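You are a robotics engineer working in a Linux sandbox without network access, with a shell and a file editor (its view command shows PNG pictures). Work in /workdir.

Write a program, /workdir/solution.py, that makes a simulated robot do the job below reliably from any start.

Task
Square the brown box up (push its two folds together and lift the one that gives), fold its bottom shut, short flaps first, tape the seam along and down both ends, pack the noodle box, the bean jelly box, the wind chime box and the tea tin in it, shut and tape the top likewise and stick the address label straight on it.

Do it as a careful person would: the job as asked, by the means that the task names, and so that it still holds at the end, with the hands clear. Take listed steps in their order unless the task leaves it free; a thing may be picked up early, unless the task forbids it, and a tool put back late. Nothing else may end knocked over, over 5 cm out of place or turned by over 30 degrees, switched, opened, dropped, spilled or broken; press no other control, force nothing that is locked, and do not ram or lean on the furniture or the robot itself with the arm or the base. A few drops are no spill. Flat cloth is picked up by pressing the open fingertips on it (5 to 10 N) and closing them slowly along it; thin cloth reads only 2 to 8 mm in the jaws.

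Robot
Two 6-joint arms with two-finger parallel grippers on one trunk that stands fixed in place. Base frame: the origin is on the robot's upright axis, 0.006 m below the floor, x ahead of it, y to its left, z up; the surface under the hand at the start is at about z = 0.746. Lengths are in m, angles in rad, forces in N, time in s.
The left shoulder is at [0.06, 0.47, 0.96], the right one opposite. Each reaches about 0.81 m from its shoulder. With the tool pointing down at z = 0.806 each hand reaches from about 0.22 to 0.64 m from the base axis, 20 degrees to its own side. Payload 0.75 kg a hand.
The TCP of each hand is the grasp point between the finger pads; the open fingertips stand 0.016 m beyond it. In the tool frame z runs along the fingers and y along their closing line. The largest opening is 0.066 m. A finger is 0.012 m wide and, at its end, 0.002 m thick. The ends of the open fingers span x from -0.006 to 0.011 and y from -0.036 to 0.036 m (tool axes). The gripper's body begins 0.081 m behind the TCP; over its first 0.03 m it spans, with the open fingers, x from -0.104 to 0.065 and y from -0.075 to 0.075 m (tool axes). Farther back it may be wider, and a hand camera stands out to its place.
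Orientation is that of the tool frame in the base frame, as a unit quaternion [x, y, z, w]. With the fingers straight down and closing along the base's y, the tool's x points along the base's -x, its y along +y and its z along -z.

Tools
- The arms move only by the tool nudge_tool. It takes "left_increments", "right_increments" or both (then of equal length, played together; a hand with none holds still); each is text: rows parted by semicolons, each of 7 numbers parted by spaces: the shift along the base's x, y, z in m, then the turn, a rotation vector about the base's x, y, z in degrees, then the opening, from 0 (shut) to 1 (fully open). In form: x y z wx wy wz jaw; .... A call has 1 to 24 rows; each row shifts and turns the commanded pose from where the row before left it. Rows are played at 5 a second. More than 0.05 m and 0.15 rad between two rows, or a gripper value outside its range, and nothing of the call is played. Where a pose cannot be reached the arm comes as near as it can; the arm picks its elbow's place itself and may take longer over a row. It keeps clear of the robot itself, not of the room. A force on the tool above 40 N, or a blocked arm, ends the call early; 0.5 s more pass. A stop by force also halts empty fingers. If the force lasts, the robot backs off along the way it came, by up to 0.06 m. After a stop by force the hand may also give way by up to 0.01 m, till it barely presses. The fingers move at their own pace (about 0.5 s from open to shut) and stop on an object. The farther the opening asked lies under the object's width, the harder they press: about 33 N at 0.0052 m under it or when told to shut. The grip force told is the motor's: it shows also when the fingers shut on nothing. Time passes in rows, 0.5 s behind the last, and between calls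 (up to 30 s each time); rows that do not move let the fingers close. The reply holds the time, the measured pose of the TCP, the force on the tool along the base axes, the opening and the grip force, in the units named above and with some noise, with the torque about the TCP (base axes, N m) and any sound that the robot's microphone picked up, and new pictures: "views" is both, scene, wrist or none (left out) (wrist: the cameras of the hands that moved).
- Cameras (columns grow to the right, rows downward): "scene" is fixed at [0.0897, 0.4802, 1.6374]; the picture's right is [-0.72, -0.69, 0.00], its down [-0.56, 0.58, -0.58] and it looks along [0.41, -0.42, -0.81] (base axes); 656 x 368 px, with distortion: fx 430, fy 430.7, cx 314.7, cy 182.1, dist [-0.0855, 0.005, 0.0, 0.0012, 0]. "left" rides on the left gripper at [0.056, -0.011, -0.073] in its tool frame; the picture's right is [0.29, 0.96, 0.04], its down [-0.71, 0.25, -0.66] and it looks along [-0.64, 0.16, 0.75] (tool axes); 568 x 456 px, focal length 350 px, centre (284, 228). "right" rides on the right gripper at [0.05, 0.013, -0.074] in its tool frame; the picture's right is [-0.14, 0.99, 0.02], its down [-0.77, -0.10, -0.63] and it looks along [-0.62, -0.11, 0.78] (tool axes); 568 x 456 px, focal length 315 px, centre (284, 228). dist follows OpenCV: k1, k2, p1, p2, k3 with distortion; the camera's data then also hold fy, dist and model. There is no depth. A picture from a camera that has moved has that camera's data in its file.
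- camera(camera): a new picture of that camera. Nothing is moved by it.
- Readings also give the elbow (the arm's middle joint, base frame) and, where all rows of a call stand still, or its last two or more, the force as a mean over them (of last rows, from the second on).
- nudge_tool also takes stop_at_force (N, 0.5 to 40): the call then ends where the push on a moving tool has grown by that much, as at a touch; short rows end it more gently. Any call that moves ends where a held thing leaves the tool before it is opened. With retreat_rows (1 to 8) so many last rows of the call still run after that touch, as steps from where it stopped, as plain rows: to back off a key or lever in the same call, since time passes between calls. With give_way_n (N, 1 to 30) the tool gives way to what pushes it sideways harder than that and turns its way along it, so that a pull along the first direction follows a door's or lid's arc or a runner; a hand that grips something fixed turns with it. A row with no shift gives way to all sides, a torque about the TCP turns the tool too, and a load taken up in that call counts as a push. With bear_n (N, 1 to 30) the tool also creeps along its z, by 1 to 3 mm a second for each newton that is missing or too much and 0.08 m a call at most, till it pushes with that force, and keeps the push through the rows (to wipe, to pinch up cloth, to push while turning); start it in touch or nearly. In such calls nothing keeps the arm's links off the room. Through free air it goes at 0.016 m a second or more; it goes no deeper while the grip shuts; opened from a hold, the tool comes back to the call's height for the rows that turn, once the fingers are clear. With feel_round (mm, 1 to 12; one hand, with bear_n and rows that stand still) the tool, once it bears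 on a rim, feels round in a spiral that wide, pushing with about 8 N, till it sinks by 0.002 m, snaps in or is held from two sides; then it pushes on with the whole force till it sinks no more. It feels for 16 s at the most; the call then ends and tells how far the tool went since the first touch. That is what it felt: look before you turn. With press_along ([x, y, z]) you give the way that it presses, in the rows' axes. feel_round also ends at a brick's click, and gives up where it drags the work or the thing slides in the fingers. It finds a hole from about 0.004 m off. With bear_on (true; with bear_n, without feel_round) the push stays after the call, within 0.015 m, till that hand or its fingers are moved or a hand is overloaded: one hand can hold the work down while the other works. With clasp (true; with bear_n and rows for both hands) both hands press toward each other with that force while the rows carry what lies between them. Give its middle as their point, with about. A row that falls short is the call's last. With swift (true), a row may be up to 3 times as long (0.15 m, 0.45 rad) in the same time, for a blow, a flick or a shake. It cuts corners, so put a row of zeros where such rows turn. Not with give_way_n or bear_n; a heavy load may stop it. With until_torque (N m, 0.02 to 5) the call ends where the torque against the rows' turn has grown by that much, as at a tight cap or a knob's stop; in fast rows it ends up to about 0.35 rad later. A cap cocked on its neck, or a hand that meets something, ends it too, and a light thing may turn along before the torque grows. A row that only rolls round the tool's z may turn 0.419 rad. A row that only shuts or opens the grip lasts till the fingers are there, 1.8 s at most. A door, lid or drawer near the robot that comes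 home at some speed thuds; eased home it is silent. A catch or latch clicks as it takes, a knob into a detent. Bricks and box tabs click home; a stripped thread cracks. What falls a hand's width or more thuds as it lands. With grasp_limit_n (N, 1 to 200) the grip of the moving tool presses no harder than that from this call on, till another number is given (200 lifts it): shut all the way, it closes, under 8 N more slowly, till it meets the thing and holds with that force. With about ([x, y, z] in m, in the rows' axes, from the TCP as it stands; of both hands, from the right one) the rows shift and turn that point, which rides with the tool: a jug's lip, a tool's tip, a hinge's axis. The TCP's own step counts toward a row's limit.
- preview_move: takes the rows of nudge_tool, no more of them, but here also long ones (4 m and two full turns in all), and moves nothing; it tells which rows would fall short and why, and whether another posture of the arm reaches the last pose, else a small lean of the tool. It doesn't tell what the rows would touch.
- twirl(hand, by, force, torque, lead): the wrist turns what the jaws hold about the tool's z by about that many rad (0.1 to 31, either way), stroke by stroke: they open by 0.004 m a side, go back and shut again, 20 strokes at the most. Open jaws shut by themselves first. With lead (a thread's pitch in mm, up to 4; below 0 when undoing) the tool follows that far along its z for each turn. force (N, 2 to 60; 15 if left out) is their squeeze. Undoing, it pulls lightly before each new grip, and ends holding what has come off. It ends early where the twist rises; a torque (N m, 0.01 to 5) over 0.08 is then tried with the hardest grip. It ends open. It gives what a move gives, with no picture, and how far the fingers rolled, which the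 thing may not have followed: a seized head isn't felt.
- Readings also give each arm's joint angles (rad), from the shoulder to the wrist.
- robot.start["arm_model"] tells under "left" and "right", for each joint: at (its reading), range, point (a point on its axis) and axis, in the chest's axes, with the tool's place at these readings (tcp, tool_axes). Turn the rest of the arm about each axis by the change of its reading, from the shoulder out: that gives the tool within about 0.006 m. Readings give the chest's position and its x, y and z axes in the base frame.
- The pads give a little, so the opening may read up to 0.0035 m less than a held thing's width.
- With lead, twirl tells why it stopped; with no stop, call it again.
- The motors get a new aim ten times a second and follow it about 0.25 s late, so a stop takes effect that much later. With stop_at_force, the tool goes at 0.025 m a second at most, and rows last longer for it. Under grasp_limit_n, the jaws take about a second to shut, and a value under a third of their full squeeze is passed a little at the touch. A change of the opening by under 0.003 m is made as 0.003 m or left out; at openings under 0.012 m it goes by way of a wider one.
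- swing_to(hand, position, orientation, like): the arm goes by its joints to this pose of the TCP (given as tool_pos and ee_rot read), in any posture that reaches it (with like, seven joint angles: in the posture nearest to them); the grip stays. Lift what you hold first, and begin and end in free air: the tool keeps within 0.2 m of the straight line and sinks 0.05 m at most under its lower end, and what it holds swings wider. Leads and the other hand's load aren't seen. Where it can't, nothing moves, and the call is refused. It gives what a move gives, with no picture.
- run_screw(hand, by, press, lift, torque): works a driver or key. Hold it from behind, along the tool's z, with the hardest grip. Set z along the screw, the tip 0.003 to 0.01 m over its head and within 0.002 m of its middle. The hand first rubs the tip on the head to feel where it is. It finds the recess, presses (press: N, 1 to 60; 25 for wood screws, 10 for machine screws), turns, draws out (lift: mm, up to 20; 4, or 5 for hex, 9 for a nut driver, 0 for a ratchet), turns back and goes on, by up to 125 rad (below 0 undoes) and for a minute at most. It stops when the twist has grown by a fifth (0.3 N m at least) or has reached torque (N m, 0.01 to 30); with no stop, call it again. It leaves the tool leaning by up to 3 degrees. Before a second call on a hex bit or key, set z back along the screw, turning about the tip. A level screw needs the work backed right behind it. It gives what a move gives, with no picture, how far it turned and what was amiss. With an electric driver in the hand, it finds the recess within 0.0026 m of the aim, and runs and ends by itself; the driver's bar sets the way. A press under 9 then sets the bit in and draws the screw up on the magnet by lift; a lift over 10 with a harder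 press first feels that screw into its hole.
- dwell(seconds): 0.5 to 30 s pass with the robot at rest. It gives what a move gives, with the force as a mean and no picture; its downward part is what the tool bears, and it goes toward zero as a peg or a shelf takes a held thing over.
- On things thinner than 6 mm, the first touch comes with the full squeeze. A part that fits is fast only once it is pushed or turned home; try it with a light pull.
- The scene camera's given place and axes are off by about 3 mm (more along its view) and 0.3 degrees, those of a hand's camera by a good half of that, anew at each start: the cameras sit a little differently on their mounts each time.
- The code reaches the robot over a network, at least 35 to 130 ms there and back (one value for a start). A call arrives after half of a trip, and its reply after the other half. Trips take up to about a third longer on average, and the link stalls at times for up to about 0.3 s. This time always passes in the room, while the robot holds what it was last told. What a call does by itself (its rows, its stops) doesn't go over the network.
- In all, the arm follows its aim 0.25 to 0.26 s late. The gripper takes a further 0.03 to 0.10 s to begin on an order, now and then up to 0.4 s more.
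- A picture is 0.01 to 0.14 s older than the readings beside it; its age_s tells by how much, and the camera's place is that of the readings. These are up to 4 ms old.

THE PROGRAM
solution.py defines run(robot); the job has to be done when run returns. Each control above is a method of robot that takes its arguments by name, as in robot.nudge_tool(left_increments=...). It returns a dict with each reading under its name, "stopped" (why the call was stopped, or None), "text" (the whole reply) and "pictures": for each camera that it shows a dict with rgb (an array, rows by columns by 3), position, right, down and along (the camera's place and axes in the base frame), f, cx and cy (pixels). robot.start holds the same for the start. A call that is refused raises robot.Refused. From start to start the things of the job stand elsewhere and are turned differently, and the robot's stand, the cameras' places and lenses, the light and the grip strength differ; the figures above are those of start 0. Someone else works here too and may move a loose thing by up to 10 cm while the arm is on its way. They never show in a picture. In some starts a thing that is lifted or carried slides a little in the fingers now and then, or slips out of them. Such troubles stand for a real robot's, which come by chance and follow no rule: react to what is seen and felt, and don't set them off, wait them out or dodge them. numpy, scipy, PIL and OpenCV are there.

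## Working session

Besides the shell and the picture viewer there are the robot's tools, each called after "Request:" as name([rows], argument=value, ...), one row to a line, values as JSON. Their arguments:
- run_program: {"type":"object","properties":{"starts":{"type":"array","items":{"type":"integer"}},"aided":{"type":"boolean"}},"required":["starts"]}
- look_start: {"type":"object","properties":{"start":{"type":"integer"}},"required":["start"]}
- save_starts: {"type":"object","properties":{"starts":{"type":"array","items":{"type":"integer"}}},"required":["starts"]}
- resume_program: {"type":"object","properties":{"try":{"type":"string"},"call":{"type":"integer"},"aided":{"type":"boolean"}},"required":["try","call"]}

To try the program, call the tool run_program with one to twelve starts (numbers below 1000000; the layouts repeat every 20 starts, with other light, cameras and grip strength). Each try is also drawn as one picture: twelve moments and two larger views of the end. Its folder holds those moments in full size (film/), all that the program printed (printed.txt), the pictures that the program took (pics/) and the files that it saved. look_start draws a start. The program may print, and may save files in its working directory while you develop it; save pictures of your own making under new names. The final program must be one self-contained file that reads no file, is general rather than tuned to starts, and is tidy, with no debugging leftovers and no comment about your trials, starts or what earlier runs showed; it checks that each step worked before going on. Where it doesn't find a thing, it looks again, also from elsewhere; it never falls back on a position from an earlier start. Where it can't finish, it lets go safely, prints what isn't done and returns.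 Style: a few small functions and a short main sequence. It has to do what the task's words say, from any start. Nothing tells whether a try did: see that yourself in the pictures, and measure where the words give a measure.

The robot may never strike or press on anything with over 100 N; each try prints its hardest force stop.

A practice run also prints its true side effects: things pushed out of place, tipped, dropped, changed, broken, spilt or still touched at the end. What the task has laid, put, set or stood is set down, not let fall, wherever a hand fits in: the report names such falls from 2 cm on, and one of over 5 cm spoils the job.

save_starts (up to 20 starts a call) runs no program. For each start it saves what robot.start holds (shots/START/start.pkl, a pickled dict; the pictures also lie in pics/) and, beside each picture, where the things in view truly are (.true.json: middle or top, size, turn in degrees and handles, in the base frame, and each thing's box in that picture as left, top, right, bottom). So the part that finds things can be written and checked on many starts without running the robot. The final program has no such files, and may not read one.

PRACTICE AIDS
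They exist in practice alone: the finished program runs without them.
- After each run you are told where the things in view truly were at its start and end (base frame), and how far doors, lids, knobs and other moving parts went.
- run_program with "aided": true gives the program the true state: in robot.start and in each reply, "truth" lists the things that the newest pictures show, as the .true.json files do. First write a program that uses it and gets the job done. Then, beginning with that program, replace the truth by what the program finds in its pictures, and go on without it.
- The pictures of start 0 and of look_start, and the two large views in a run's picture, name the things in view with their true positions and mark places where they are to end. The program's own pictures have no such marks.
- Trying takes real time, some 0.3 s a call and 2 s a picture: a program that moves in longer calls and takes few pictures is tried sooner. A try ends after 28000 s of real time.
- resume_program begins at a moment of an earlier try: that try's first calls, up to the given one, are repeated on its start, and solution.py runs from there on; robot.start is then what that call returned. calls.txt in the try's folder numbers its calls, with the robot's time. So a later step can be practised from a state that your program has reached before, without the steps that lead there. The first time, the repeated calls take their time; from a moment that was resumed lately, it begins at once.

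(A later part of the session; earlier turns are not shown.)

```bash
cd /workdir && cat src/e_bench.py src/f_hands.py
```

```text
# ---------------------------------------------------------------- looking

CEILING = 0.085  # nothing loose stands higher on the table; the hands travel above it
DEPTH = 0.47  # of the part of the table that is worked on
SPOTS = {"left": [(0.43, 0.0), (0.35, 0.3), (0.58, 0.3), (0.42, 0.48)], "right": [(0.43, -0.06), (0.33, -0.33), (0.52, -0.42)]}


def slight(change):
    return pose(change[:3], rot(change[3:]))


class Bench(Motion):
    """The robot with what it knows of the table and of the things on it."""

    def __init__(self, robot):
        super().__init__(robot)
        self.table = shift(0.3, 0, 0.746)  # a pose on its front edge, with x inward
        self.clutter = np.zeros((0, 3))
        self.box, self.things = None, {}
        self.scene_camera = Block(camera_pose(robot.start["pictures"]["scene"]), vec(0.12, 0.06, 0.06))
        self.scene_error, self.greys = BASE, {}

    def room(self):
        """The robot's platform, the scene camera and the back of the table."""
        return [span(BASE, (-0.4, -0.6, 0), (0.17, 0.6, 0.83)), self.scene_camera,
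                span(self.table, (DEPTH + 0.02, -1, 0), (1, 1, 0.3))]

    def top(self, height=0.0):
        return span(self.table, (0, -1, -0.3), (1, 1, height))

    def loose(self, but=None):
        return [block for kind, thing in self.things.items() if kind is not but for block in thing.blocks()]

    def carton(self):
        return self.box.blocks() if self.box else []

    def headroom(self, T):
        """How far a hand at T has to rise to be above all that is around it, with what it holds."""
        near = [block for block in self.carton() if block.gaps(T[None, :3, 3]) < 0.15]
        return max(max(block.corners[:, 2].max() for block in near + [self.top(CEILING)]) + 0.085 - T[2, 3], 0.04)

    def reach(self, arm, plan):
        """Bring the hand to the first pose of a plan."""
        if plan.cost > 2:
            raise Trouble(f"the {arm.name} hand has no room or no reach")
        arm.opening = arm.opening if arm.cargo else plan.opening
        self.travel(arm, plan.q, self.room() + self.carton() + [self.top(CEILING)])

    def snap(self, arm=None):
        """A picture by a hand's camera or by the scene camera."""
        name = arm.name if arm else "scene"
        self.wait(0.5)
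        view = View(self.robot.camera(camera=name)["pictures"][name], self.arms, arm)
        view.correct(self.scene_error)
        self.greys[name] = (self.greys.get(name, [np.ones((1, 3))]) + [view.table_grey(self.table[2, 3])])[:10]
        view.white = np.median(np.vstack(self.greys[name]), axis=0)
        return view

    def look(self, arm, target, side=0, elevation=55, distance=0.33, roll=0):
        """A picture of a point, taken about so far round from the arm's own direction and so steeply."""
        def way_of(opening, aside, steeper, farther):
            bearing = np.degrees(np.arctan2(*(target - arm.shoulder)[1::-1])) + (side + aside) * arm.sign
            gaze = (turn(Z, bearing) @ turn(Y, elevation + steeper))[:3, 0]
            eye = pointing(target - (distance + farther) * gaze, gaze, np.cross(Z, gaze)) @ turn(Z, roll * arm.sign)
            return [eye @ inv(pointing(arm.camera[:3, 3], (0.005, 0, 0.03) - arm.camera[:3, 3], Y))]

        other = self.other(arm)
        blocks = self.room() + self.carton() + [self.top(CEILING + 0.02)] + other.blocks(other.q)
        self.reach(arm, arm.choose(way_of, blocks, opening=[OPEN], aside=(0, 15, -15, 30, -30), steeper=(0, -8, 8, -16),
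                                   farther=(0, 0.04, 0.08)))
        return self.snap(arm)

    def scan(self):
        """Pictures of the whole table."""
        views = []
        for arm in self.arms:
            views += [self.look(arm, vec(*spot, self.table[2, 3]), 0, 62, 0.43) for spot in SPOTS[arm.name]]
            self.park(arm)
        return views + [self.snap()]

    def park(self, arm):
        self.reach(arm, Plan(0, PARKED, None, OPEN, None))

    def calibrate(self, views):
        """Find the flat box, and learn from pictures of it how far off the joints' readings and the cameras are."""
        flat = span(shift(0, 0, self.table[2, 3]), (-0.195, -0.13, 0), (0.195, 0.13, 0.01))
        x, y, yaw = search(views, [(flat, BROWN)], [view.hidden() for view in views], range(-180, 0, 4))[0]
        close = []
        for arm in self.arms:
            for side, elevation, roll in ((45, 55, -30), (0, 45, -90), (0, 52, 0), (-45, 55, 30), (0, 45, 90)):
                close.append(self.look(arm, vec(x, y, flat.T[2, 3]), side, elevation, 0.36, roll))
            self.park(arm)
        close.append(self.snap())

        def blocks_of(values):
            self.scene_error = slight(values[4:10])
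            for arm, errors in zip(self.arms, values[10:].reshape(2, 12)):
                arm.offset, arm.mount_error = errors[:6], slight(errors[6:])
            for view in close:
                view.correct(self.scene_error)
            return lying_carton(*values[:4], 2).blocks()

        per_arm = [0.025, 0.004, 0.004, 0.05, 0.03, 0.04, 0.0015, 0.0015, 0.0025, 0.003, 0.003, 0.003]
        doubt = vec(0.02, 0.02, 0.012, 5, 0.003, 0.003, 0.005, 0.005, 0.005, 0.005, *per_arm * 2)
        result = fit(close, blocks_of, vec(x, y, self.table[2, 3], yaw, *[0] * 30), doubt, BROWN,
                     [view.hidden() for view in close], (70, 40, 20, 8, 4, 2))
        blocks_of(result.values)
        for view in views:
            view.correct(self.scene_error)
        self.box, self.table = lying_carton(*result.values[:4], 2), shift(self.table[0, 3], 0, result.values[2])
        return result

    def find_edge(self, views):
        """Find the table's front edge, before which the floor shows dark."""
        seen = from_above(views, dark, [view.hidden() for view in views], self.table[2, 3])
        darkness = np.nansum(seen - 0.5, 0) / (np.isfinite(seen).sum(0) + 0.5) * (np.abs(MAP[..., 1]) < 0.42)
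        yaws, depths = np.arange(-15, 16), np.arange(0, 0.5, MAP_CELL)
        before = np.cumsum([np.histogram(MAP @ turn(Z, yaw)[:3, 0], depths, weights=darkness)[0] for yaw in yaws], axis=1)
        i, j = np.unravel_index(before.argmax(), before.shape)
        self.table = turn(Z, yaws[i]) @ shift(depths[j + 1], 0, self.table[2, 3])

    def locate(self, kind, views, near=None):
        """The likeliest place of a thing in the views, and the share of its outline that agrees with it."""
        inward = apply(inv(self.table), MAP)[..., 0]
        allowed = (0 < inward) & (inward < DEPTH)
        if near:
            allowed &= np.linalg.norm(MAP[..., :2] - near.T[:2, 3], axis=2) < 0.15
        marks = [(block.moved(shift(0, 0, self.table[2, 3])), colour) for block, colour in kind.marks]
        places = search(views, marks, [view.hidden() for view in views], kind.yaws, allowed)
        return max((self.refine(Thing(kind, level(x, y, self.table[2, 3], yaw), kind.size), views) for x, y, yaw in places),
                   key=lambda found: found[1])

    def refine(self, thing, views, size_doubt=0.05, reaches=(16, 10, 5, 3, 2)):
        def thing_of(values):
            return Thing(kind, level(*values[:2], thing.T[2, 3], values[2]), values[3:])

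        kind = thing.kind
        result = fit(views, lambda values: [block.moved(thing_of(values).T) for block in kind.body(values[3:])],
                     vec(*thing.T[:2, 3], yaw_of(thing.T), *thing.size), vec(0.015, 0.015, 15, *kind.size * size_doubt),
                     kind.colour, [view.hidden() for view in views], reaches, kind.merged)
        return thing_of(result.values), result.share

    def find(self, kind):
        """Look closely at a thing: where it was, then from other sides, then wherever a scan shows it."""
        for sides in ((-25, 25), (50, 0), (-25, 25), (-50, 0)):
            old = self.things[kind]
            arm = self.nearest_arm(old.T)
            views = [self.look(arm, old.T[:3, 3] + 0.03 * Z, side, 58, 0.3) for side in sides]
            self.things[kind], share = self.locate(kind, views, old)
            if share > 0.62:
                return self.things[kind]
            self.things[kind] = self.locate(kind, self.scan())[0] if sides[0] > 0 else old
        raise Trouble(f"the {kind.name} is not to be found")

    def nearest_arm(self, T):
        return min(self.arms, key=lambda arm: norm(T[:3, 3] - arm.shoulder))

    def find_box(self, corner=0.1, flaps=0.1):
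        """Look at the box, which is about as expected, from both sides. The arguments tell how unsure its angles are."""
        def box_of(values):
            T = shift(*values[:2], 0) @ pose(old.T[:3, 3]) @ turn(Z, values[2]) @ pose(0, old.T[:3, :3])
            return Carton(T, old.corner + values[3], old.upper + values[4:8], old.lower + values[8:]).resting(self.table[2, 3])

        old, views = self.box, []
        for side, elevation in ((0, 45), (25, 35), (-25, 55)):
            views += [self.look(arm, old.T[:3, 3], side, elevation, 0.38) for arm in self.arms if not arm.cargo] + [self.snap()]
            result = fit(views, lambda values: box_of(values).blocks(), np.zeros(12),
                         vec(0.02, 0.02, 8, corner, *[flaps] * 4, *[3] * 4), either(BROWN, ORANGE),
                         [view.hidden(self.loose()) for view in views], (40, 24, 12, 6, 3, 2))
            if result.share > 0.6:
                self.box = box_of(result.values)
                return self.box
        raise Trouble("the box is not as it should be")

    def survey(self):
        """Find the table and everything on it."""
        for arm in self.arms:
            self.swing(arm, PARKED)
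        for _ in range(3):
            views = self.scan()
            if self.calibrate(views).share > 0.7:
                break
        else:
            raise Trouble("the flat box is not to be found")
        self.find_edge(views)
        for kind in (NOODLES, JELLY, CHIME, TIN, GUN, LABEL):
            self.things[kind], share = self.locate(kind, views)
            if share < 0.5:
                self.find(kind)
        bare = from_above(views, lambda view: not_dark(view) * (view.tint[1] < 0.12), [view.hidden() for view in views], self.table[2, 3])
        cells = MAP[np.nan_to_num(bare).max(0) < 0.5] + self.table[2, 3] * Z
        self.clutter = cells[np.min([block.gaps(cells) for block in self.loose() + self.carton()], axis=0) > 0.04]


# ---------------------------------------------------------------- taking and putting things

ABOVE = CEILING + 0.03


class Missed(Trouble):
    """A thing was not where the hand went for it, or did not stay in the fingers."""


def raised(T, height):
    return shift(0, 0, height) @ T


def hold_on(thing, spin):
    """The level frame at the place where the fingertips take a thing."""
    return thing.T @ shift(thing.kind.hold(thing.size)) @ turn(Z, spin)


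def grasp(hold, pitch):
    return tip_at(hold, (0, 0, 0), (sin(pitch), 0, -cos(pitch)), Y)


def take(bench, arm, kind, plan):
    """Check from close by that a thing is still there, and shut the fingers on it."""
    bench.reach(arm, plan)
    thing, spin, pitch = bench.things[kind], plan.choice["spin"], plan.choice["pitch"]
    bench.go(arm, raised(grasp(hold_on(thing, spin), pitch), 0.045))
    bench.settle(arm)
    seen, share = bench.refine(thing, [bench.snap(arm)], 0.001, (30, 16, 8, 4, 3))
    if share < 0.4 or max(apart(seen.T, thing.T) / (0.012, 0.12)) > 1:
        raise Missed(f"the {kind.name} has moved")
    T = grasp(hold_on(seen, spin), pitch)
    bench.go(arm, raised(T, 0.032), speed=0.05)
    bench.settle(arm)
    bench.go(arm, T, speed=0.04)
    bench.grip(arm, 0, kind.force)
    arm.carry([block.moved(inv(T)) for block in seen.blocks()], kind.weight)
    if abs(arm.width + 0.001 - np.ptp(arm.cargo[-1].corners[:, 1])) > 0.006:
        raise Missed(f"the fingers did not shut well on the {kind.name}")
    bench.things[kind] = seen
    return T


def put(bench, arm, kind, taken_at, T, opening):
    """Set down what was taken with the tool at taken_at, with the tool at T, and let go."""
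    bench.go(arm, raised(T, 0.012), speed=0.06)
    bench.go(arm, raised(T, -0.002), speed=0.025)
    bench.grip(arm, opening)
    arm.carry()
    bench.things[kind] = bench.things[kind]._replace(T=T @ inv(taken_at) @ bench.things[kind].T)


def let_go(bench, arm):
    """Open the hand and lift it clear."""
    arm.carry()
    if arm.lost:
        bench.swing(arm, arm.q)
    bench.grip(arm, min(arm.width + 0.012, OPEN))
    bench.go(arm, raised(arm.aim, bench.headroom(arm.aim)))


def again(bench, attempt, *arguments):
    """Make an attempt at handling a thing, and make it anew where the thing was missed."""
    for last in (False, False, False, True):
        try:
            return attempt(bench, *arguments)
        except Missed:
            if last:
                raise
            let_go(bench, min(bench.arms, key=lambda arm: (not arm.cargo, arm.at[2, 3])))


def transfer(bench, kind, moves_for):
    """Take a thing and set it down elsewhere. moves_for(thing) lists functions from its hold to where that may go."""
    def way_of(opening, spin, pitch, move):
        there = grasp(move(hold_on(thing, spin)), pitch)
        here = grasp(hold_on(thing, spin), pitch)
        return [raised(here, ABOVE), here] + [raised(there, up) for up in (bench.headroom(there), 0.04, 0)]

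    thing = bench.find(kind)
    arm = bench.nearest_arm(thing.T)
    plan = arm.choose(way_of, bench.room() + bench.loose(kind), bench.carton() + thing.blocks(),
                      opening=kind.openings(thing.size), spin=kind.spins, pitch=kind.pitches, move=moves_for(thing))
    taken_at = take(bench, arm, kind, plan)
    bench.go(arm, raised(taken_at, 0.03), speed=0.03)
    bench.go(arm, plan.way[0])
    bench.reach(arm, plan._replace(q=arm.ik(plan.way[2], arm.goal)))
    bench.go(arm, plan.way[3])
    bench.settle(arm)
    put(bench, arm, kind, taken_at, plan.way[4], min(plan.opening, arm.width + 0.01))
    bench.go(arm, plan.way[2])


def set_aside(bench, kind, points):
    """Move a thing to the nearest free place that is out of the way of a hand that is to pass through the points."""
    def moves_for(thing):
        own = np.vstack([block.skin for block in thing.blocks()])
        others = bench.loose(kind) + bench.carton() + bench.room() + [span(bench.table, (-1, -1, -1), (-0.01, 1, 1))]
        avoided = np.vstack([points[points[:, 2] < own[:, 2].max() + 0.01], bench.clutter])
        steps = [vec(cos(bearing), sin(bearing), 0) * length for bearing in range(0, 360, 15) for length in np.arange(0.02, 0.25, 0.015)]
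        steps.sort(key=lambda step: norm(step) - 20 * min(clearance(avoided - step, thing.blocks()) + 0.01,
                                                          clearance(own + step, others), 0.022))
        return [shift(step).dot for step in steps[:3]]

    again(bench, transfer, kind, moves_for)


def prepare(bench, hands, stages, **ranges):
    """Bring the hands to the first of some stages; hands[arm](arm, *stage, **choice) is the pose of each at a stage.

    For each hand the choice from the ranges is made that suits all stages best, and things that are in the way even
    so are first set aside. The result is a function that takes the hands on through stages, in step.
    """
    def best(arm, blocks):
        return arm.choose(lambda opening, **choice: [hands[arm](arm, *stage, **choice) for stage in stages],
                          bench.room() + blocks, [bench.top()], **ranges)

    def advance(further, speed=0.07):
        bench.move({arm: [hands[arm](arm, *stage, **choices[arm]) for stage in further] for arm in hands}, speed)

    for arm in hands:
        if best(arm, bench.loose()).cost > 0.6:
            plan = best(arm, bench.things[LABEL].blocks())
            points = np.vstack([arm.hand_points(T, plan.opening) for T in plan.way])
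            for kind, thing in bench.things.items():
                if kind is not LABEL and clearance(points, thing.blocks()) < 0.006:
                    set_aside(bench, kind, points)
    choices = {}
    for arm in hands:
        plan = best(arm, bench.loose())
        bench.reach(arm, plan)
        choices[arm] = {name: value for name, value in plan.choice.items() if name != "opening"}
    return advance
```

```bash
cd /workdir && cat src/g_box.py; cat solution.py dev/tr.py dev/lab.py dev/dry.py dev/ed.py logs.sh
```

```text
# ---------------------------------------------------------------- squaring, turning and folding the box

END, SIDE, TOP = HALF[0] + CARD, HALF[1] + CARD, HINGE[1] + CARD  # the outside of the shut box, from its middle
ACROSS = -90  # the yaw at which each hand has one end of the box before it
ASLANT = -37  # the yaw at which the right hand can go all along the seam


def left_fold(bench):
    """The frame on the table under the left fold of the lying box, with x toward the right fold."""
    x, y, _ = apply(bench.box.wall(3), (0, -HALF[0], 0))
    return level(x, y, bench.table[2, 3], yaw_of(bench.box.T))


def to_right_fold(corner):
    return 2 * vec(HALF[0] + HALF[1] * cos(corner), 0, HALF[1] * sin(corner))


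def find_tube(bench, ground, corner):
    """Find the box that should lie with its left fold on that frame, and tell its corner angle."""
    x, y, _ = apply(ground, to_right_fold(corner) / 2)
    bench.box = lying_carton(x, y, ground[2, 3], yaw_of(ground), corner)
    return bench.find_box(corner=15).corner


def push_folds(bench, aim_up):
    """Push the folds together and lift the right one. It lies a little off the table and is met aim_up above its underside."""
    def on_fold(arm, corner, force, out=0, up=0, *, along, first_lean, back):
        lean = np.interp(corner, (flat + 8, flat + 15, 85), (first_lean, 35, 30 - 15 * arm.sign))
        up += np.interp(corner, (flat, flat + 8), (aim_up, 0.012) if arm.sign > 0 else (0, 0.01))
        point = to_right_fold(corner) * (arm.sign > 0) + (arm.sign * (out - 0.001), along, up)
        tool = tip_at(slid(corner) @ shift(point) @ turn(X, back), (0, 0, 0), (-arm.sign * sin(lean), 0, -cos(lean)), -arm.sign * Y)
        return arm.pressing(tool @ shift(0.005, 0, 0), -force * arm.sign * ground[:3, :3] @ unit(to_right_fold(corner)))

    def slid(corner):
        return ground @ shift(drift * (cos(flat) - cos(corner)))

    ground, flat = left_fold(bench), max(bench.box.corner, 2)
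    drift = vec(0.145, work_spot(bench)[0] - bench.box.T[0, 3], 0)
    approach = [(flat, 0, 0.011, ABOVE), (flat, 0, 0.011, 0.032)]
    squeeze = [(flat, 0, 0.011), (flat, 6), (flat + 8, 7), (flat + 15, 8), (flat + 17, 15)]
    lift = [(corner, max(11 - corner / 8, 3)) for corner in np.linspace(flat + 24, 80, 9)]
    leave = [(80, 0, 0.02, 0.005), (80, 0, 0.04, 0.04), (80, 0, 0.04, ABOVE)]
    advance = prepare(bench, dict.fromkeys(bench.arms, on_fold), approach + squeeze + lift + leave, opening=[0.04, 0],
                      along=(0, -0.015, 0.015), first_lean=(15, 8, 0), back=(0, 15, 30, 45))
    advance(approach)
    advance(squeeze, 0.03)
    advance(lift, 0.05)
    bench.wait(8)
    advance(leave, 0.04)
    return find_tube(bench, slid(80), 48)


def overbend(bench, farthest):
    """Take the right fold between the fingertips and bring it well past square, since the card springs back."""
    def as_stop(arm, corner, out, force, away, back):
        foot = ground @ shift(-0.005 - out / 3, 0, 0.004) @ turn(X, back)
        return tip_at(foot, (0, 0, 0), (1, 0, -1.05), -Z) @ shift(0, 0, -out - away)

    def on_fold(arm, corner, out, force, away, back):
        slope = max(corner / 2, 20)
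        point = to_right_fold(corner) + CARD * Z + (out - inset * cos(slope) + CARD * sin(slope)) * vec(cos(slope), 0, sin(slope))
        tool = tip_at(ground, point, (-cos(slope), 0, -sin(slope)), arm.sign * Z)
        return arm.pressing(tool, ground[:3, :3] @ vec(-0.4, 0, -1) * force)

    def width(corner):
        return 2 * (inset * sin(corner / 2) + CARD * cos(corner / 2))

    ground, first, inset = left_fold(bench), bench.box.corner, 0.026
    approach = [(first, 0.06, 0, 0.14), (first, 0.02, 0, 0), (first, 0, 0, 0)]
    bend = [(corner, 0, np.interp(corner, (60, 85), (2, 7)), 0) for corner in np.linspace(first, 88, 5)]
    bend += [(corner, 0, 7, 0.19) for corner in np.linspace(88, farthest, 5)]
    unbend = [(corner, 0, 2, 0.19) for corner in np.linspace(farthest, 90, 5)] + [(90, 0.05, 0, 0.14)]
    advance = prepare(bench, {bench.left: as_stop, bench.right: on_fold}, approach + bend + unbend, opening=[0], back=(0, 12, 24))
    bench.grip(bench.right, width(first) + 0.012)
    advance(approach, 0.05)
    for stage in bend:
        bench.right.opening = width(stage[0])
        advance([stage], 0.06)
    bench.wait(10)
    advance(unbend, 0.05)
    return find_tube(bench, ground, 90)


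def square_up(bench):
    for aim_up in (0.001, -0.001, 0.003, -0.003, 0.002):
        if push_folds(bench, aim_up) > 28:
            break
    farthest = 130
    for _ in range(4):
        lack = 90 - overbend(bench, farthest)
        if lack < 3:
            return
        farthest += min(lack * 1.2, 12)
    raise Trouble("the box does not come square")


def work_spot(bench):
    """The place nearest to the robot where the box can be turned round on the table."""
    def drawback(spot):
        return norm(spot - wanted) + 4 * (0.165 - clearance(vec(*spot, bench.table[2, 3] + 0.02)[None], bench.loose(), 0.165))

    wanted = vec(max(0.42, bench.table[0, 3] + 0.135), -0.025)
    return min((wanted + (x, y) for x in np.arange(0, 0.04, 0.01) for y in np.arange(-0.06, 0.06, 0.01)), key=drawback)


def roll_box(bench, angle):
    """Lift the box by its ends, give it a quarter turn (far side up, or below 0 near side up) and set it on the work spot."""
    def on_end(arm, rolled, lifted, gap, up, first_lean, last_lean, slant):
        T = blend(start, finish, rolled)
        T[2, 3] += lifted * (bench.table[2, 3] + 0.178 - T[2, 3])
        lean, outward = np.interp(rolled, (0, 1), (first_lean, last_lean)), arm.sign * X
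        upward, back = (vec(0, sin(angle / 2 + more), cos(angle / 2 + more)) for more in (0, slant))
        point = (END + 0.002 + gap) * outward + 0.017 * upward
        tool = raised(tip_at(T, point, -cos(lean) * outward - sin(lean) * back, np.cross(outward, back)), up)
        return tool if gap else arm.pressing(tool, -8 * T[:3, :3] @ outward)

    start = level(*bench.box.T[:3, 3], yaw_of(bench.box.T))
    box = bench.box.at(level(*work_spot(bench), 1, ACROSS) @ turn(X, angle) @ inv(start) @ bench.box.T).resting(bench.table[2, 3])
    finish = box.T @ inv(bench.box.T) @ start
    stages = [(0, 0, 0.03, 0.06), (0, 0, 0.02, 0), (0, 0, 0, 0), (0, 0, 0, 0), *((t, 1, 0, 0) for t in np.linspace(0, 1, 7)),
              (1, 0, 0, 0), (1, 0, 0, 0), (1, 0, 0.012, 0), (1, 0, 0.025, 0.08)]
    prepare(bench, dict.fromkeys(bench.arms, on_end), stages,
            opening=[0.06], first_lean=(30, 40, 20), last_lean=(30, 20, 40), slant=(10, 20, 0))(stages)
    bench.box = box
    bench.find_box(corner=3, flaps=3)


def turn_box(bench, yaw):
    """Slide the box round on the table, between the fingertips."""
    def on_end(arm, turned, gap, up, pitch, lag, aside):
        T = blend(bench.box.T, finish, turned)
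        point = T @ shift(arm.sign * (END + 0.003 + gap), 0, 0.01 + up) @ turn(Z, lag * (ACROSS - yaw_of(T)) - aside * arm.sign)
        tool = tip_at(point, (0, 0, 0), (-arm.sign * cos(pitch), 0, -sin(pitch)), -arm.sign * Y)
        return tool if gap else arm.pressing(tool, -7 * arm.sign * T[:3, 0])

    finish = level(*work_spot(bench), bench.box.T[2, 3], yaw)
    stages = [(0, 0.035, 0.06), (0, 0.02, 0), *((t, 0, 0) for t in (0, *np.linspace(0, 1, 9), 1)), (1, 0.015, 0), (1, 0.03, 0.06)]
    prepare(bench, dict.fromkeys(bench.arms, on_end), stages,
            opening=[0], pitch=(32, 42, 22), lag=(0.6, 0.3, 0.9), aside=(0, 12))(stages, 0.05)
    bench.box = bench.box.at(finish)
    bench.find_box(corner=2, flaps=5)


def flap_point(k, angle, face, depth, off):
    """Where the fingertips are when they push flap k in to that angle, in the frame of its wall.

    They lie so deep behind the flap's edge: along the flap, or along their own face where that leans farther in.
    """
    lean = max(angle, face)
    return (vec(0, 0, HINGE[k]) + FLAP * vec(-sin(angle), 0, cos(angle)) - depth * vec(-sin(lean), 0, cos(lean))
            + (CARD + off) * vec(cos(lean), 0, sin(lean)))


def from_behind(box, k):
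    """The poses of a hand that stands behind flap k and pushes it in with both fingers."""
    def pose_of(arm, angle, off):
        lean = np.interp(angle, (30, 130, 160), (38, 25, 18))
        point = flap_point(k, angle, 20 - lean, np.interp(angle, (90, 150), (0.024, 0.036)), off + 0.002)
        return tip_at(box.wall(k), point, (-sin(lean), 0, -cos(lean)), -Y)
    return pose_of


def from_beside(box, k):
    """The poses of a hand that leans along flap k and pushes it in with the back of one finger."""
    def pose_of(arm, angle, off):
        roll = np.interp(angle, (20, 80), (25, 0))
        point = box.wall(k) @ shift(flap_point(k, angle, 25 - roll, 0.022, off + 0.001)) @ turn(Y, roll)
        return tip_at(point, (OPEN / 2 + 0.002, 0, 0), (0, -sin(35), -cos(35)), X)
    return pose_of


def sweep(first, last, off=0.0):
    return [(angle, off) for angle in np.linspace(first, last, int(abs(last - first) / 12) + 2)]


def fold_bottom(bench):
    """Bend the short flaps so far in that they stay level, turn the box for taping, and fold the long flaps over them."""
    for overbend in (150, 155, 160):
        hands = {bench.left: from_behind(bench.box, 2), bench.right: from_behind(bench.box, 0)}
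        advance = prepare(bench, hands, [(-5, 0.03)] + sweep(-5, overbend), opening=[OPEN])
        advance(sweep(-5, overbend))
        bench.wait(9)
        advance(sweep(overbend, 60) + [(50, 0.04)])
        bench.box.upper[[0, 2]] = 92
        if bench.find_box(corner=3, flaps=8).upper[[0, 2]].min() > 75:
            break
    turn_box(bench, ASLANT)
    hands = {bench.left: from_beside(bench.box, 1), bench.right: from_behind(bench.box, 3)}
    prepare(bench, hands, [(-5, 0.03)] + sweep(-5, 92), opening=[OPEN])(sweep(-5, 92))
    bench.wait(5)
    bench.box.upper[:] = 90


import sys; sys.path.insert(0,'/workdir/dev')
from tr import *
steps=dict(survey=Bench.survey,square=square_up,stand=lambda b:roll_box(b,-90),fold=fold_bottom)
TRACE.update(every=5)
run=runner(steps)
"""Wraps the program's functions so that they log against the truth."""
import sys,time; sys.path.insert(0,'/workdir/dev')
import lab; from lab import *
TRUE={'noodle box':('noodle box',90,180),'bean jelly box':('bean jelly box',90,180),'wind chime box':('wind chime box',0,90),'tea tin':('tea tin',0,1e-3),'tape gun':('red tape gun',0,360),'address label':('address label',0,360)}
def wrapm(owner,name):
    def deco(f):
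        old=getattr(owner,name); setattr(owner,name,lambda *a,**k:f(old,*a,**k))
    return deco
def off(b,t):
    n,dy,per=TRUE[t.kind.name]; tr=b.robot.truth.get(n)
    return f"{n.split()[-2]} {np.r_[(t.T[:2,3]-tr['centre'][:2])*1e3,wrap(yaw_of(t.T)-tr['yaw']-dy,per)].round().astype(int)}" if tr else n
def short(c): return ' '.join(f"{k[:4]}={v:.3g}" if np.isscalar(v) else '' for k,v in (c or {}).items())
LAST={}
lab.print=lambda *a,**k: print(*a,**k) if k else log('  >',*[np.round(x,4) if isinstance(x,(float,np.ndarray)) else x for x in a])
@wrapm(lab,'fit')
def _(old,views,blocks_of,guess,doubt,colour,hidden,*a,**k):
    r=old(views,blocks_of,guess,doubt,colour,hidden,*a,**k); LAST.setdefault('fits',[]).append((r,views,blocks_of(r.values),hidden)); return r
def keep(b,tag):
    F=LAST.pop('fits',[])
    if F: r,views,blocks,hidden=max(F,key=lambda f:f[0].share); dump((r,[strip(v) for v in views],blocks,b),'fit_%03d_%s.pkl'%(b.robot.n,tag))
    return [int(f[0].share*100) for f in F]
def strip(v):
    w=View.__new__(View); w.__dict__={k:x for k,x in v.__dict__.items() if k not in('rgb','tint','lightness')}; return w
@wrapm(Bench,'locate')
def _(old,b,kind,views,near=None):
    LAST.pop('fits',0); t,s=old(b,kind,views,near); log('  locate',off(b,t),'%.2f'%s,'near' if near else '')
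    if near or s<.6: keep(b,kind.name.split()[-2])
    return t,s
@wrapm(Bench,'calibrate')
def _(old,b,views):
    r=old(b,views); from data import true_flatbox
    if b.robot.truth: log('  cal',((r.values[:4]-true_flatbox(b.robot.truth))*(1e3,1e3,1e3,1)).round(1),'%.2f'%r.share)
    dump(([strip(v) for v in views],b,b.robot.truth),'scan.pkl'); keep(b,'cal'); return r
@wrapm(Bench,'find_box')
def _(old,b,*a,**k):
    LAST.pop('fits',0); before=b.box
    try: return old(b,*a,**k)
    finally:
        s=f"  box {keep(b,'box')} moved {((b.box.T-before.T)[:2,3]*1e3).round()} {wrap(yaw_of(b.box.T)-yaw_of(before.T)):.0f} c={b.box.corner:.0f} {b.box.upper.round().astype(int)}"
        if b.robot.truth:
            T,c=true_box(b.robot,('scene','left','right')); s+=f" err {((b.box.T-T)[:3,3]*1e3).round()} {wrap(yaw_of(b.box.T)-yaw_of(T),180):.1f} "+flaps_txt(b.robot.truth)
        log(s)
def flaps_txt(T):
    g=lambda n:'%.0f'%T[n]['now'] if n in T else '?'
    return 'c='+g('brown box left wall')+''.join(f" {e[0]}["+' '.join(g(f'brown box {w} {e} flap') for w in('right','back','left','front'))+']' for e in('bottom','top'))
@wrapm(Motion,'call')
def _(old,m,control,arms=(),**k):
    try: return old(m,control,arms,**k)
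    except Trouble as e: log('  !',m.robot.n,str(e)[:150]); raise
def runner(steps,last=None):
    @guard
    def run(robot):
        if robot.start['clock']<.01:
            spy=Spy(robot); spy.truth={t['name']:t for t in robot.start.get('truth',[])}; b=Bench(spy); todo=list(steps)
        else: b,name=load(robot); todo=list(steps)[list(steps).index(name)+1:]
        for name in todo:
            steps[name](b); save(b,name)
            if name==last: break
    return run
@wrapm(Bench,'reach')
def _(old,b,arm,plan):
    if plan.cost>.45 or VERBOSE and plan.way and len(plan.way)>1: log(f'  plan {arm.name} {plan.cost:.2f}',short(plan.choice),why(b,arm,plan))
    return old(b,arm,plan)
VERBOSE=True
def why(b,arm,plan):
    if plan.q is None or not plan.way or plan.cost<.3: return ''
    Q=list(itertools.accumulate(plan.way[1:], lambda near, T: arm.ik(T, near), initial=plan.q)); k=int(np.argmax([arm.strain(q) for q in Q]))
    G=[clearance(arm.hand_points(T,plan.opening),b.room()+b.loose()) for T in plan.way]
    return f"(strain {arm.strain(Q[k]):.2f}@{k}/{len(Q)} d={norm(arm.links(Q[k])[1]-arm.shoulder):.3f} q={Q[k].round(1)}; gap {min(G)*1e3:.0f}@{np.argmin(G)})"
@wrapm(Bench,'refine')
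def _(old,b,thing,views,*a):
    if a: LAST.pop('fits',0)
    t,s=old(b,thing,views,*a)
    if a: log('  close',off(b,t),keep(b,'close'),'change',((t.T-thing.T)[:2,3]*1e3).round(1))
    return t,s
@wrapm(lab,'set_aside')
def _(old,b,kind,points):
    T=b.things[kind].T; log('  set aside',kind.name); old(b,kind,points); log('  by',(b.things[kind].T-T)[:2,3])
TRACE={}   # every, cams, upto: split slow moves and log after each part
def tipof(a,T=BASE): return (apply(inv(T)@a.at,TIP[:3,3])*1e3).round().astype(int)
@wrapm(Motion,'move')
def _(old,m,ways,speed=.1):
    n=len(next(iter(ways.values())))
    if not TRACE or speed>=.1: return old(m,ways,speed)
    k=TRACE.get('every',1)
    for i in range(0,n,k):
        old(m,{a:w[i:i+k] for a,w in ways.items()},speed); r=m.call('dwell',seconds=.5)
< truncated lines 286-304 >
...tart = robot.start; s.Refused = robot.Refused; s.truth = {}
    def __getattr__(s, name):
        def call(**kw):
            s.n += 1
            r = getattr(s._r, name)(**kw)
            extra = [l for l in r['text'].split('\n') if not l.startswith(STD+('stops so far',)) and l != 'taken']
            if 'left_torque' in r: print(s.n,r['clock'],*[v for a in('left','right') for k in('_joint angles','_contact_force','_torque') for v in r[a+k]],file=open('readings.txt','a'))
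            if extra: log('  #', s.n, name, extra)
            if r['pictures'] and 'truth' in r: s.fresh = {t['name']: t for t in r['truth']}; s.truth.update(s.fresh)
            return r
        return call
def box_state(spy, cams=('scene',)):
    T = {}
    for c in cams: spy.camera(camera=c); T.update(spy.fresh)
    s = ' '.join(''.join(w[0] for w in n.split()[2:]) + '=%.0f' % t['now'] for n, t in sorted(T.items(), key=lambda k: k[0].split()[::-1]) if 'now' in t)
    b = T.get('brown box'); i = T.get('brown box inside')
    return f"[{spy.n}] {s} | " + (f"{b['centre']} {b['yaw']} {b['tilt']}" if b else '') + (f" in {i['top']} {i['yaw']}" if i else '')
def err(arm): return ((arm.at - arm.aim)[:3, 3] * 1000).round(1)
def ortho(v, T, xr, yr, res=0.0004, grid=0.02):
    """Picture resampled on the xy plane of pose T, x to the right and y up, with a grid."""
    xs = np.arange(*xr, res); ys = np.arange(*yr, res)[::-1]
    G = np.stack([*np.meshgrid(xs, ys), np.zeros((len(ys), len(xs)))], -1)
    im = np.nan_to_num(v.sample(v.project(apply(T, G)))).astype(np.uint8)[..., ::-1].copy()
    if grid:
        o = im.copy()
        for g in np.arange(np.ceil(xr[0]/grid), xr[1]/grid) * grid:
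            c = int((g - xr[0]) / res); cv2.line(o, (c, 0), (c, len(ys)), (0, 255, 0) if abs(g) > 1e-6 else (0, 0, 255))
        for g in np.arange(np.ceil(yr[0]/grid), yr[1]/grid) * grid:
            r = int((ys[0] - g) / res); cv2.line(o, (0, r), (len(xs), r), (0, 255, 0) if abs(g) > 1e-6 else (0, 0, 255))
        im = cv2.addWeighted(im, 0.7, o, 0.3, 0)
        for g in np.arange(np.ceil(xr[0]/grid), xr[1]/grid) * grid: cv2.putText(im, '%d' % round(g*1000), (int((g - xr[0]) / res) + 1, 10), 0, 0.35, (0, 0, 255))
        for g in np.arange(np.ceil(yr[0]/grid), yr[1]/grid) * grid: cv2.putText(im, '%d' % round(g*1000), (1, int((ys[0] - g) / res) - 1), 0, 0.35, (0, 0, 255))
    return im
import os
KINDS={k.name:k for k in (NOODLES,JELLY,CHIME,TIN,GUN,LABEL)}
class _P(pickle.Pickler):
    def persistent_id(s,o): return o.name if isinstance(o,Kind) else 'robot' if isinstance(o,Spy) else None
def unpickle(f,spy=None):
    u=pickle.Unpickler(open(f,'rb')); u.persistent_load=lambda n:KINDS.get(n,spy); return u.load()
def dump(o,f): _P(open(f,'wb')).dump(o)
def save(b, name):
    """Checkpoint: resume with resume_program(try, call=n)."""
    spy = b.robot; r = b.call('dwell',seconds=0.5)
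    print(name, os.path.basename(os.getcwd()), spy.n, key(r), file=open('/workdir/ckpt/index.txt', 'a'))
    dump((b, spy.n, spy.truth, name), '/workdir/ckpt/%s.pkl' % key(r))
    log('CKPT', name, os.path.basename(os.getcwd()), spy.n, 't=%.0f'%r['clock'])
def key(r): return '%.1f_%.4f_%.4f_%.4f' % (r['clock'], sum(r['left_tool_pos']), sum(r['right_tool_pos']), sum(r['left_joint angles'])+sum(r['right_joint angles']))
def load(robot):
    k = vec(*map(float, key(robot.start).split('_')))
    f = min(glob.glob('/workdir/ckpt/*.pkl'), key=lambda f: norm((vec(*map(float, os.path.basename(f)[:-4].split('_'))) - k) * (0.0001, 1, 1, .3)))
    spy=Spy(robot); b, spy.n, spy.truth, name = unpickle(f,spy)
    if norm(k-vec(*map(float, os.path.basename(f)[:-4].split('_'))))>.01: log('loaded', f, key(robot.start))
    for a in b.arms: a.read(robot.start)
    return b, name
def guard(f):
    def run(robot):
        try: f(robot)
        except Exception as e: log('FAIL',repr(e)[:200],'>'.join(f'{x.name}:{x.lineno}' for x in traceback.extract_tb(e.__traceback__) if '/src/' in x.filename or not isinstance(e,Trouble)))
    return run
def thing(spy,name):
    t=spy.truth.get(name,{}); return {k:t[k] for k in ('centre','yaw','tilt','handles','size') if k in t}
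ROLLER0=vec(.1415,-.0505,.029)
def true_gun_in_hand(spy,R):
    """tool pose in the gun frame"""
    spy.camera(camera='right'); t=spy.truth['red tape gun']; c,h=apply(inv(R.at),[t['centre'],t['handles'][0]])
    x=unit((c-h)*(1,0,1)); T=pose((c[0],0.017,c[2]),np.column_stack([x,Y,np.cross(x,Y)]))@shift(0,0,-.029)
    return inv(T)
def true_flat(spy,name,cam='scene'):
    spy.camera(camera=cam); t=spy.truth[name]; return level(*t['centre'][:2],t['foot_top_z'][0],t['yaw'])
def true_box(spy,cams=('scene',)):
    """frame: x left->right wall, y front->back, z toward the bottom flaps; returns T, a"""
    T={}
    for c in dict.fromkeys(cams+('left','right')):
        if c in cams or sum('brown box' in n for n in T)<5: spy.camera(camera=c); T.update(spy.fresh)
    if sum('brown box' in n for n in T)<3: return BASE,np.nan
    walls={k:T['brown box %s wall'%k] for k in ('left','right','back') if 'brown box %s wall'%k in T}
    a=np.mean([180-w['now'] if k=='back' else w['now'] for k,w in walls.items()]) if walls else 90
    s=vec(cos(a),sin(a),0); n=vec(sin(a),-cos(a),0)
    mid={'front':-.08*s-.002*Y,'back':.08*s+.002*Y,'left':-.115*X-.002*n,'right':.115*X+.002*n}
    P=[(mid['front'],T['brown box']['centre'])] if 'brown box' in T else []
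    P+=[(mid[k],w['centre']) for k,w in walls.items()]
    for k in mid:
        for e,sg in (('bottom',1),('top',-1)):
            f=T.get(f'brown box {k} {e} flap')
            if f: P.append((mid[k]+sg*Z*(.0505 if k in('front','back') else .0465),f['pivot']))
    A,Bm=np.array(P).transpose(1,0,2); Rm=Rotation.align_vectors(Bm-Bm.mean(0),A-A.mean(0))[0].as_matrix()
    return pose(Bm.mean(0)-Rm@A.mean(0),Rm),a
def ptxt(T): return f"{T[:3,3].round(3)} yaw {yaw_of(T):.1f} up {T[2,:3].round(2)}"
"""Kinematics-only run with true places: python3 dev/dry.py first last [layouts]"""
import sys,os,time; sys.path.insert(0,'/workdir/dev'); sys.path.insert(0,'/workdir')
os.makedirs('/workdir/tmp/dry',exist_ok=True); os.chdir('/workdir/tmp/dry')
import lab; from data import *
import solution, tr; tr.TRACE.clear()
tr.log=lambda *a: OUT.append(' '.join(map(str,a)).strip()); tr.VERBOSE='-v' in sys.argv; args=[a for a in sys.argv[1:] if a!='-v']
class Fake:
    class Refused(Exception): pass
    def __init__(s,start): s.start=start; s.state=dict(start); s.t=0; s.n=0; s.truth={}
    def out(s,dt):
        s.t+=dt; s.n+=1
        for a in s.b.arms:
            s.state[a.name+'_joint angles']=np.insert(a.wanted,2,0); s.state[a.name+'_gripper_width']=a.opening
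            if a.opening==0:
                for t in s.b.things.values():
                    if norm(apply(t.T,t.kind.hold(t.size) if t.kind is not LABEL else (0,0,9))-apply(a.aim,TIP[:3,3]))<.01: s.state[a.name+'_gripper_width']=np.ptp(t.blocks()[-1].moved(inv(a.aim)).corners[:,1])
                if a.cargo: s.state[a.name+'_gripper_width']=a.width
        return dict(s.state,text='',stopped=None)
    def swing_to(s,**k): return s.out(2)
    def nudge_tool(s,**k): return s.out(.6+max(v.count(';')+1 for v in k.values() if isinstance(v,str))/5)
    def dwell(s,seconds): return s.out(seconds)
Bench.snap=lambda b,arm=None: None
Bench.locate=lambda b,kind,views,near=None:(b.things[kind],1)
Bench.refine=lambda b,t,*a:(t,1)
def fb(b,**k):
    for a in b.arms:
        if not a.cargo: b.look(a,b.box.T[:3,3],0,45,.38)
    return b.box
Bench.find_box=fb
if os.path.exists('/workdir/dev/dry_more.py'): exec(open('/workdir/dev/dry_more.py').read())
names=list(solution.steps)
for s,T in layouts():
    if args[1:] and str(s) not in args[1:]: continue
    OUT=[]; f=Fake(pickle.load(open(f'/workdir/shots/{s}/start.pkl','rb'))); b=f.b=Bench(f); p=true_flatbox(T); t0=time.time()
    b.box=lying_carton(*p,2); b.table=shift(np.clip(p[0]-.16,.235,.325),0,p[2])
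    T.setdefault('red tape gun',dict(centre=[p[0]+.04,-.44],yaw=10,size=[0,0,0]))
    for n,(k,dy) in TRUE.items(): b.things[k]=Thing(k,level(*T[n]['centre'][:2],p[2],T[n]['yaw']+dy),vec(*T[n]['size'])[[1,0,2] if dy else [0,1,2]] if len(k.size) else vec())
    b.homes=dict(b.things)
    for a in b.arms: b.swing(a,PARKED)
    try:
        for name in names[1:names.index(args[0])+1]:
            k=len(OUT); solution.steps[name](b)
            if len(OUT)>k: OUT.insert(k,f'[{name}]')
    except Trouble as e: OUT.append(f'FAIL [{name}] {e} @'+'>'.join(x.name for x in traceback.extract_tb(e.__traceback__) if '/src/' in x.filename))
    print(s,'t=%.0f cpu=%.0f'%(f.t,time.time()-t0),' | '.join(OUT),flush=True)
def edit(p,*pairs):
    import glob; p=p if '/' in p else glob.glob('/workdir/src/'+p+'*.py')[0]
    s=open(p).read()
    for a,b in zip(pairs[::2],pairs[1::2]):
        if isinstance(a,tuple): i=s.index(a[0]); j=s.index(a[1],i) if a[1] else len(s); s=s[:i]+b+s[j:]; continue
        assert s.count(a)==1,(s.count(a),a)
        s=s.replace(a,b)
    open(p,'w').write(s)
#!/bin/bash
# logs of the newest run (all starts)
cd /workdir; N=${1:-$(ls runs | tail -1 | cut -c1-3)}; for d in runs/${N}_*; do echo "== $(basename $d)"; cat $d/log.txt; done
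```

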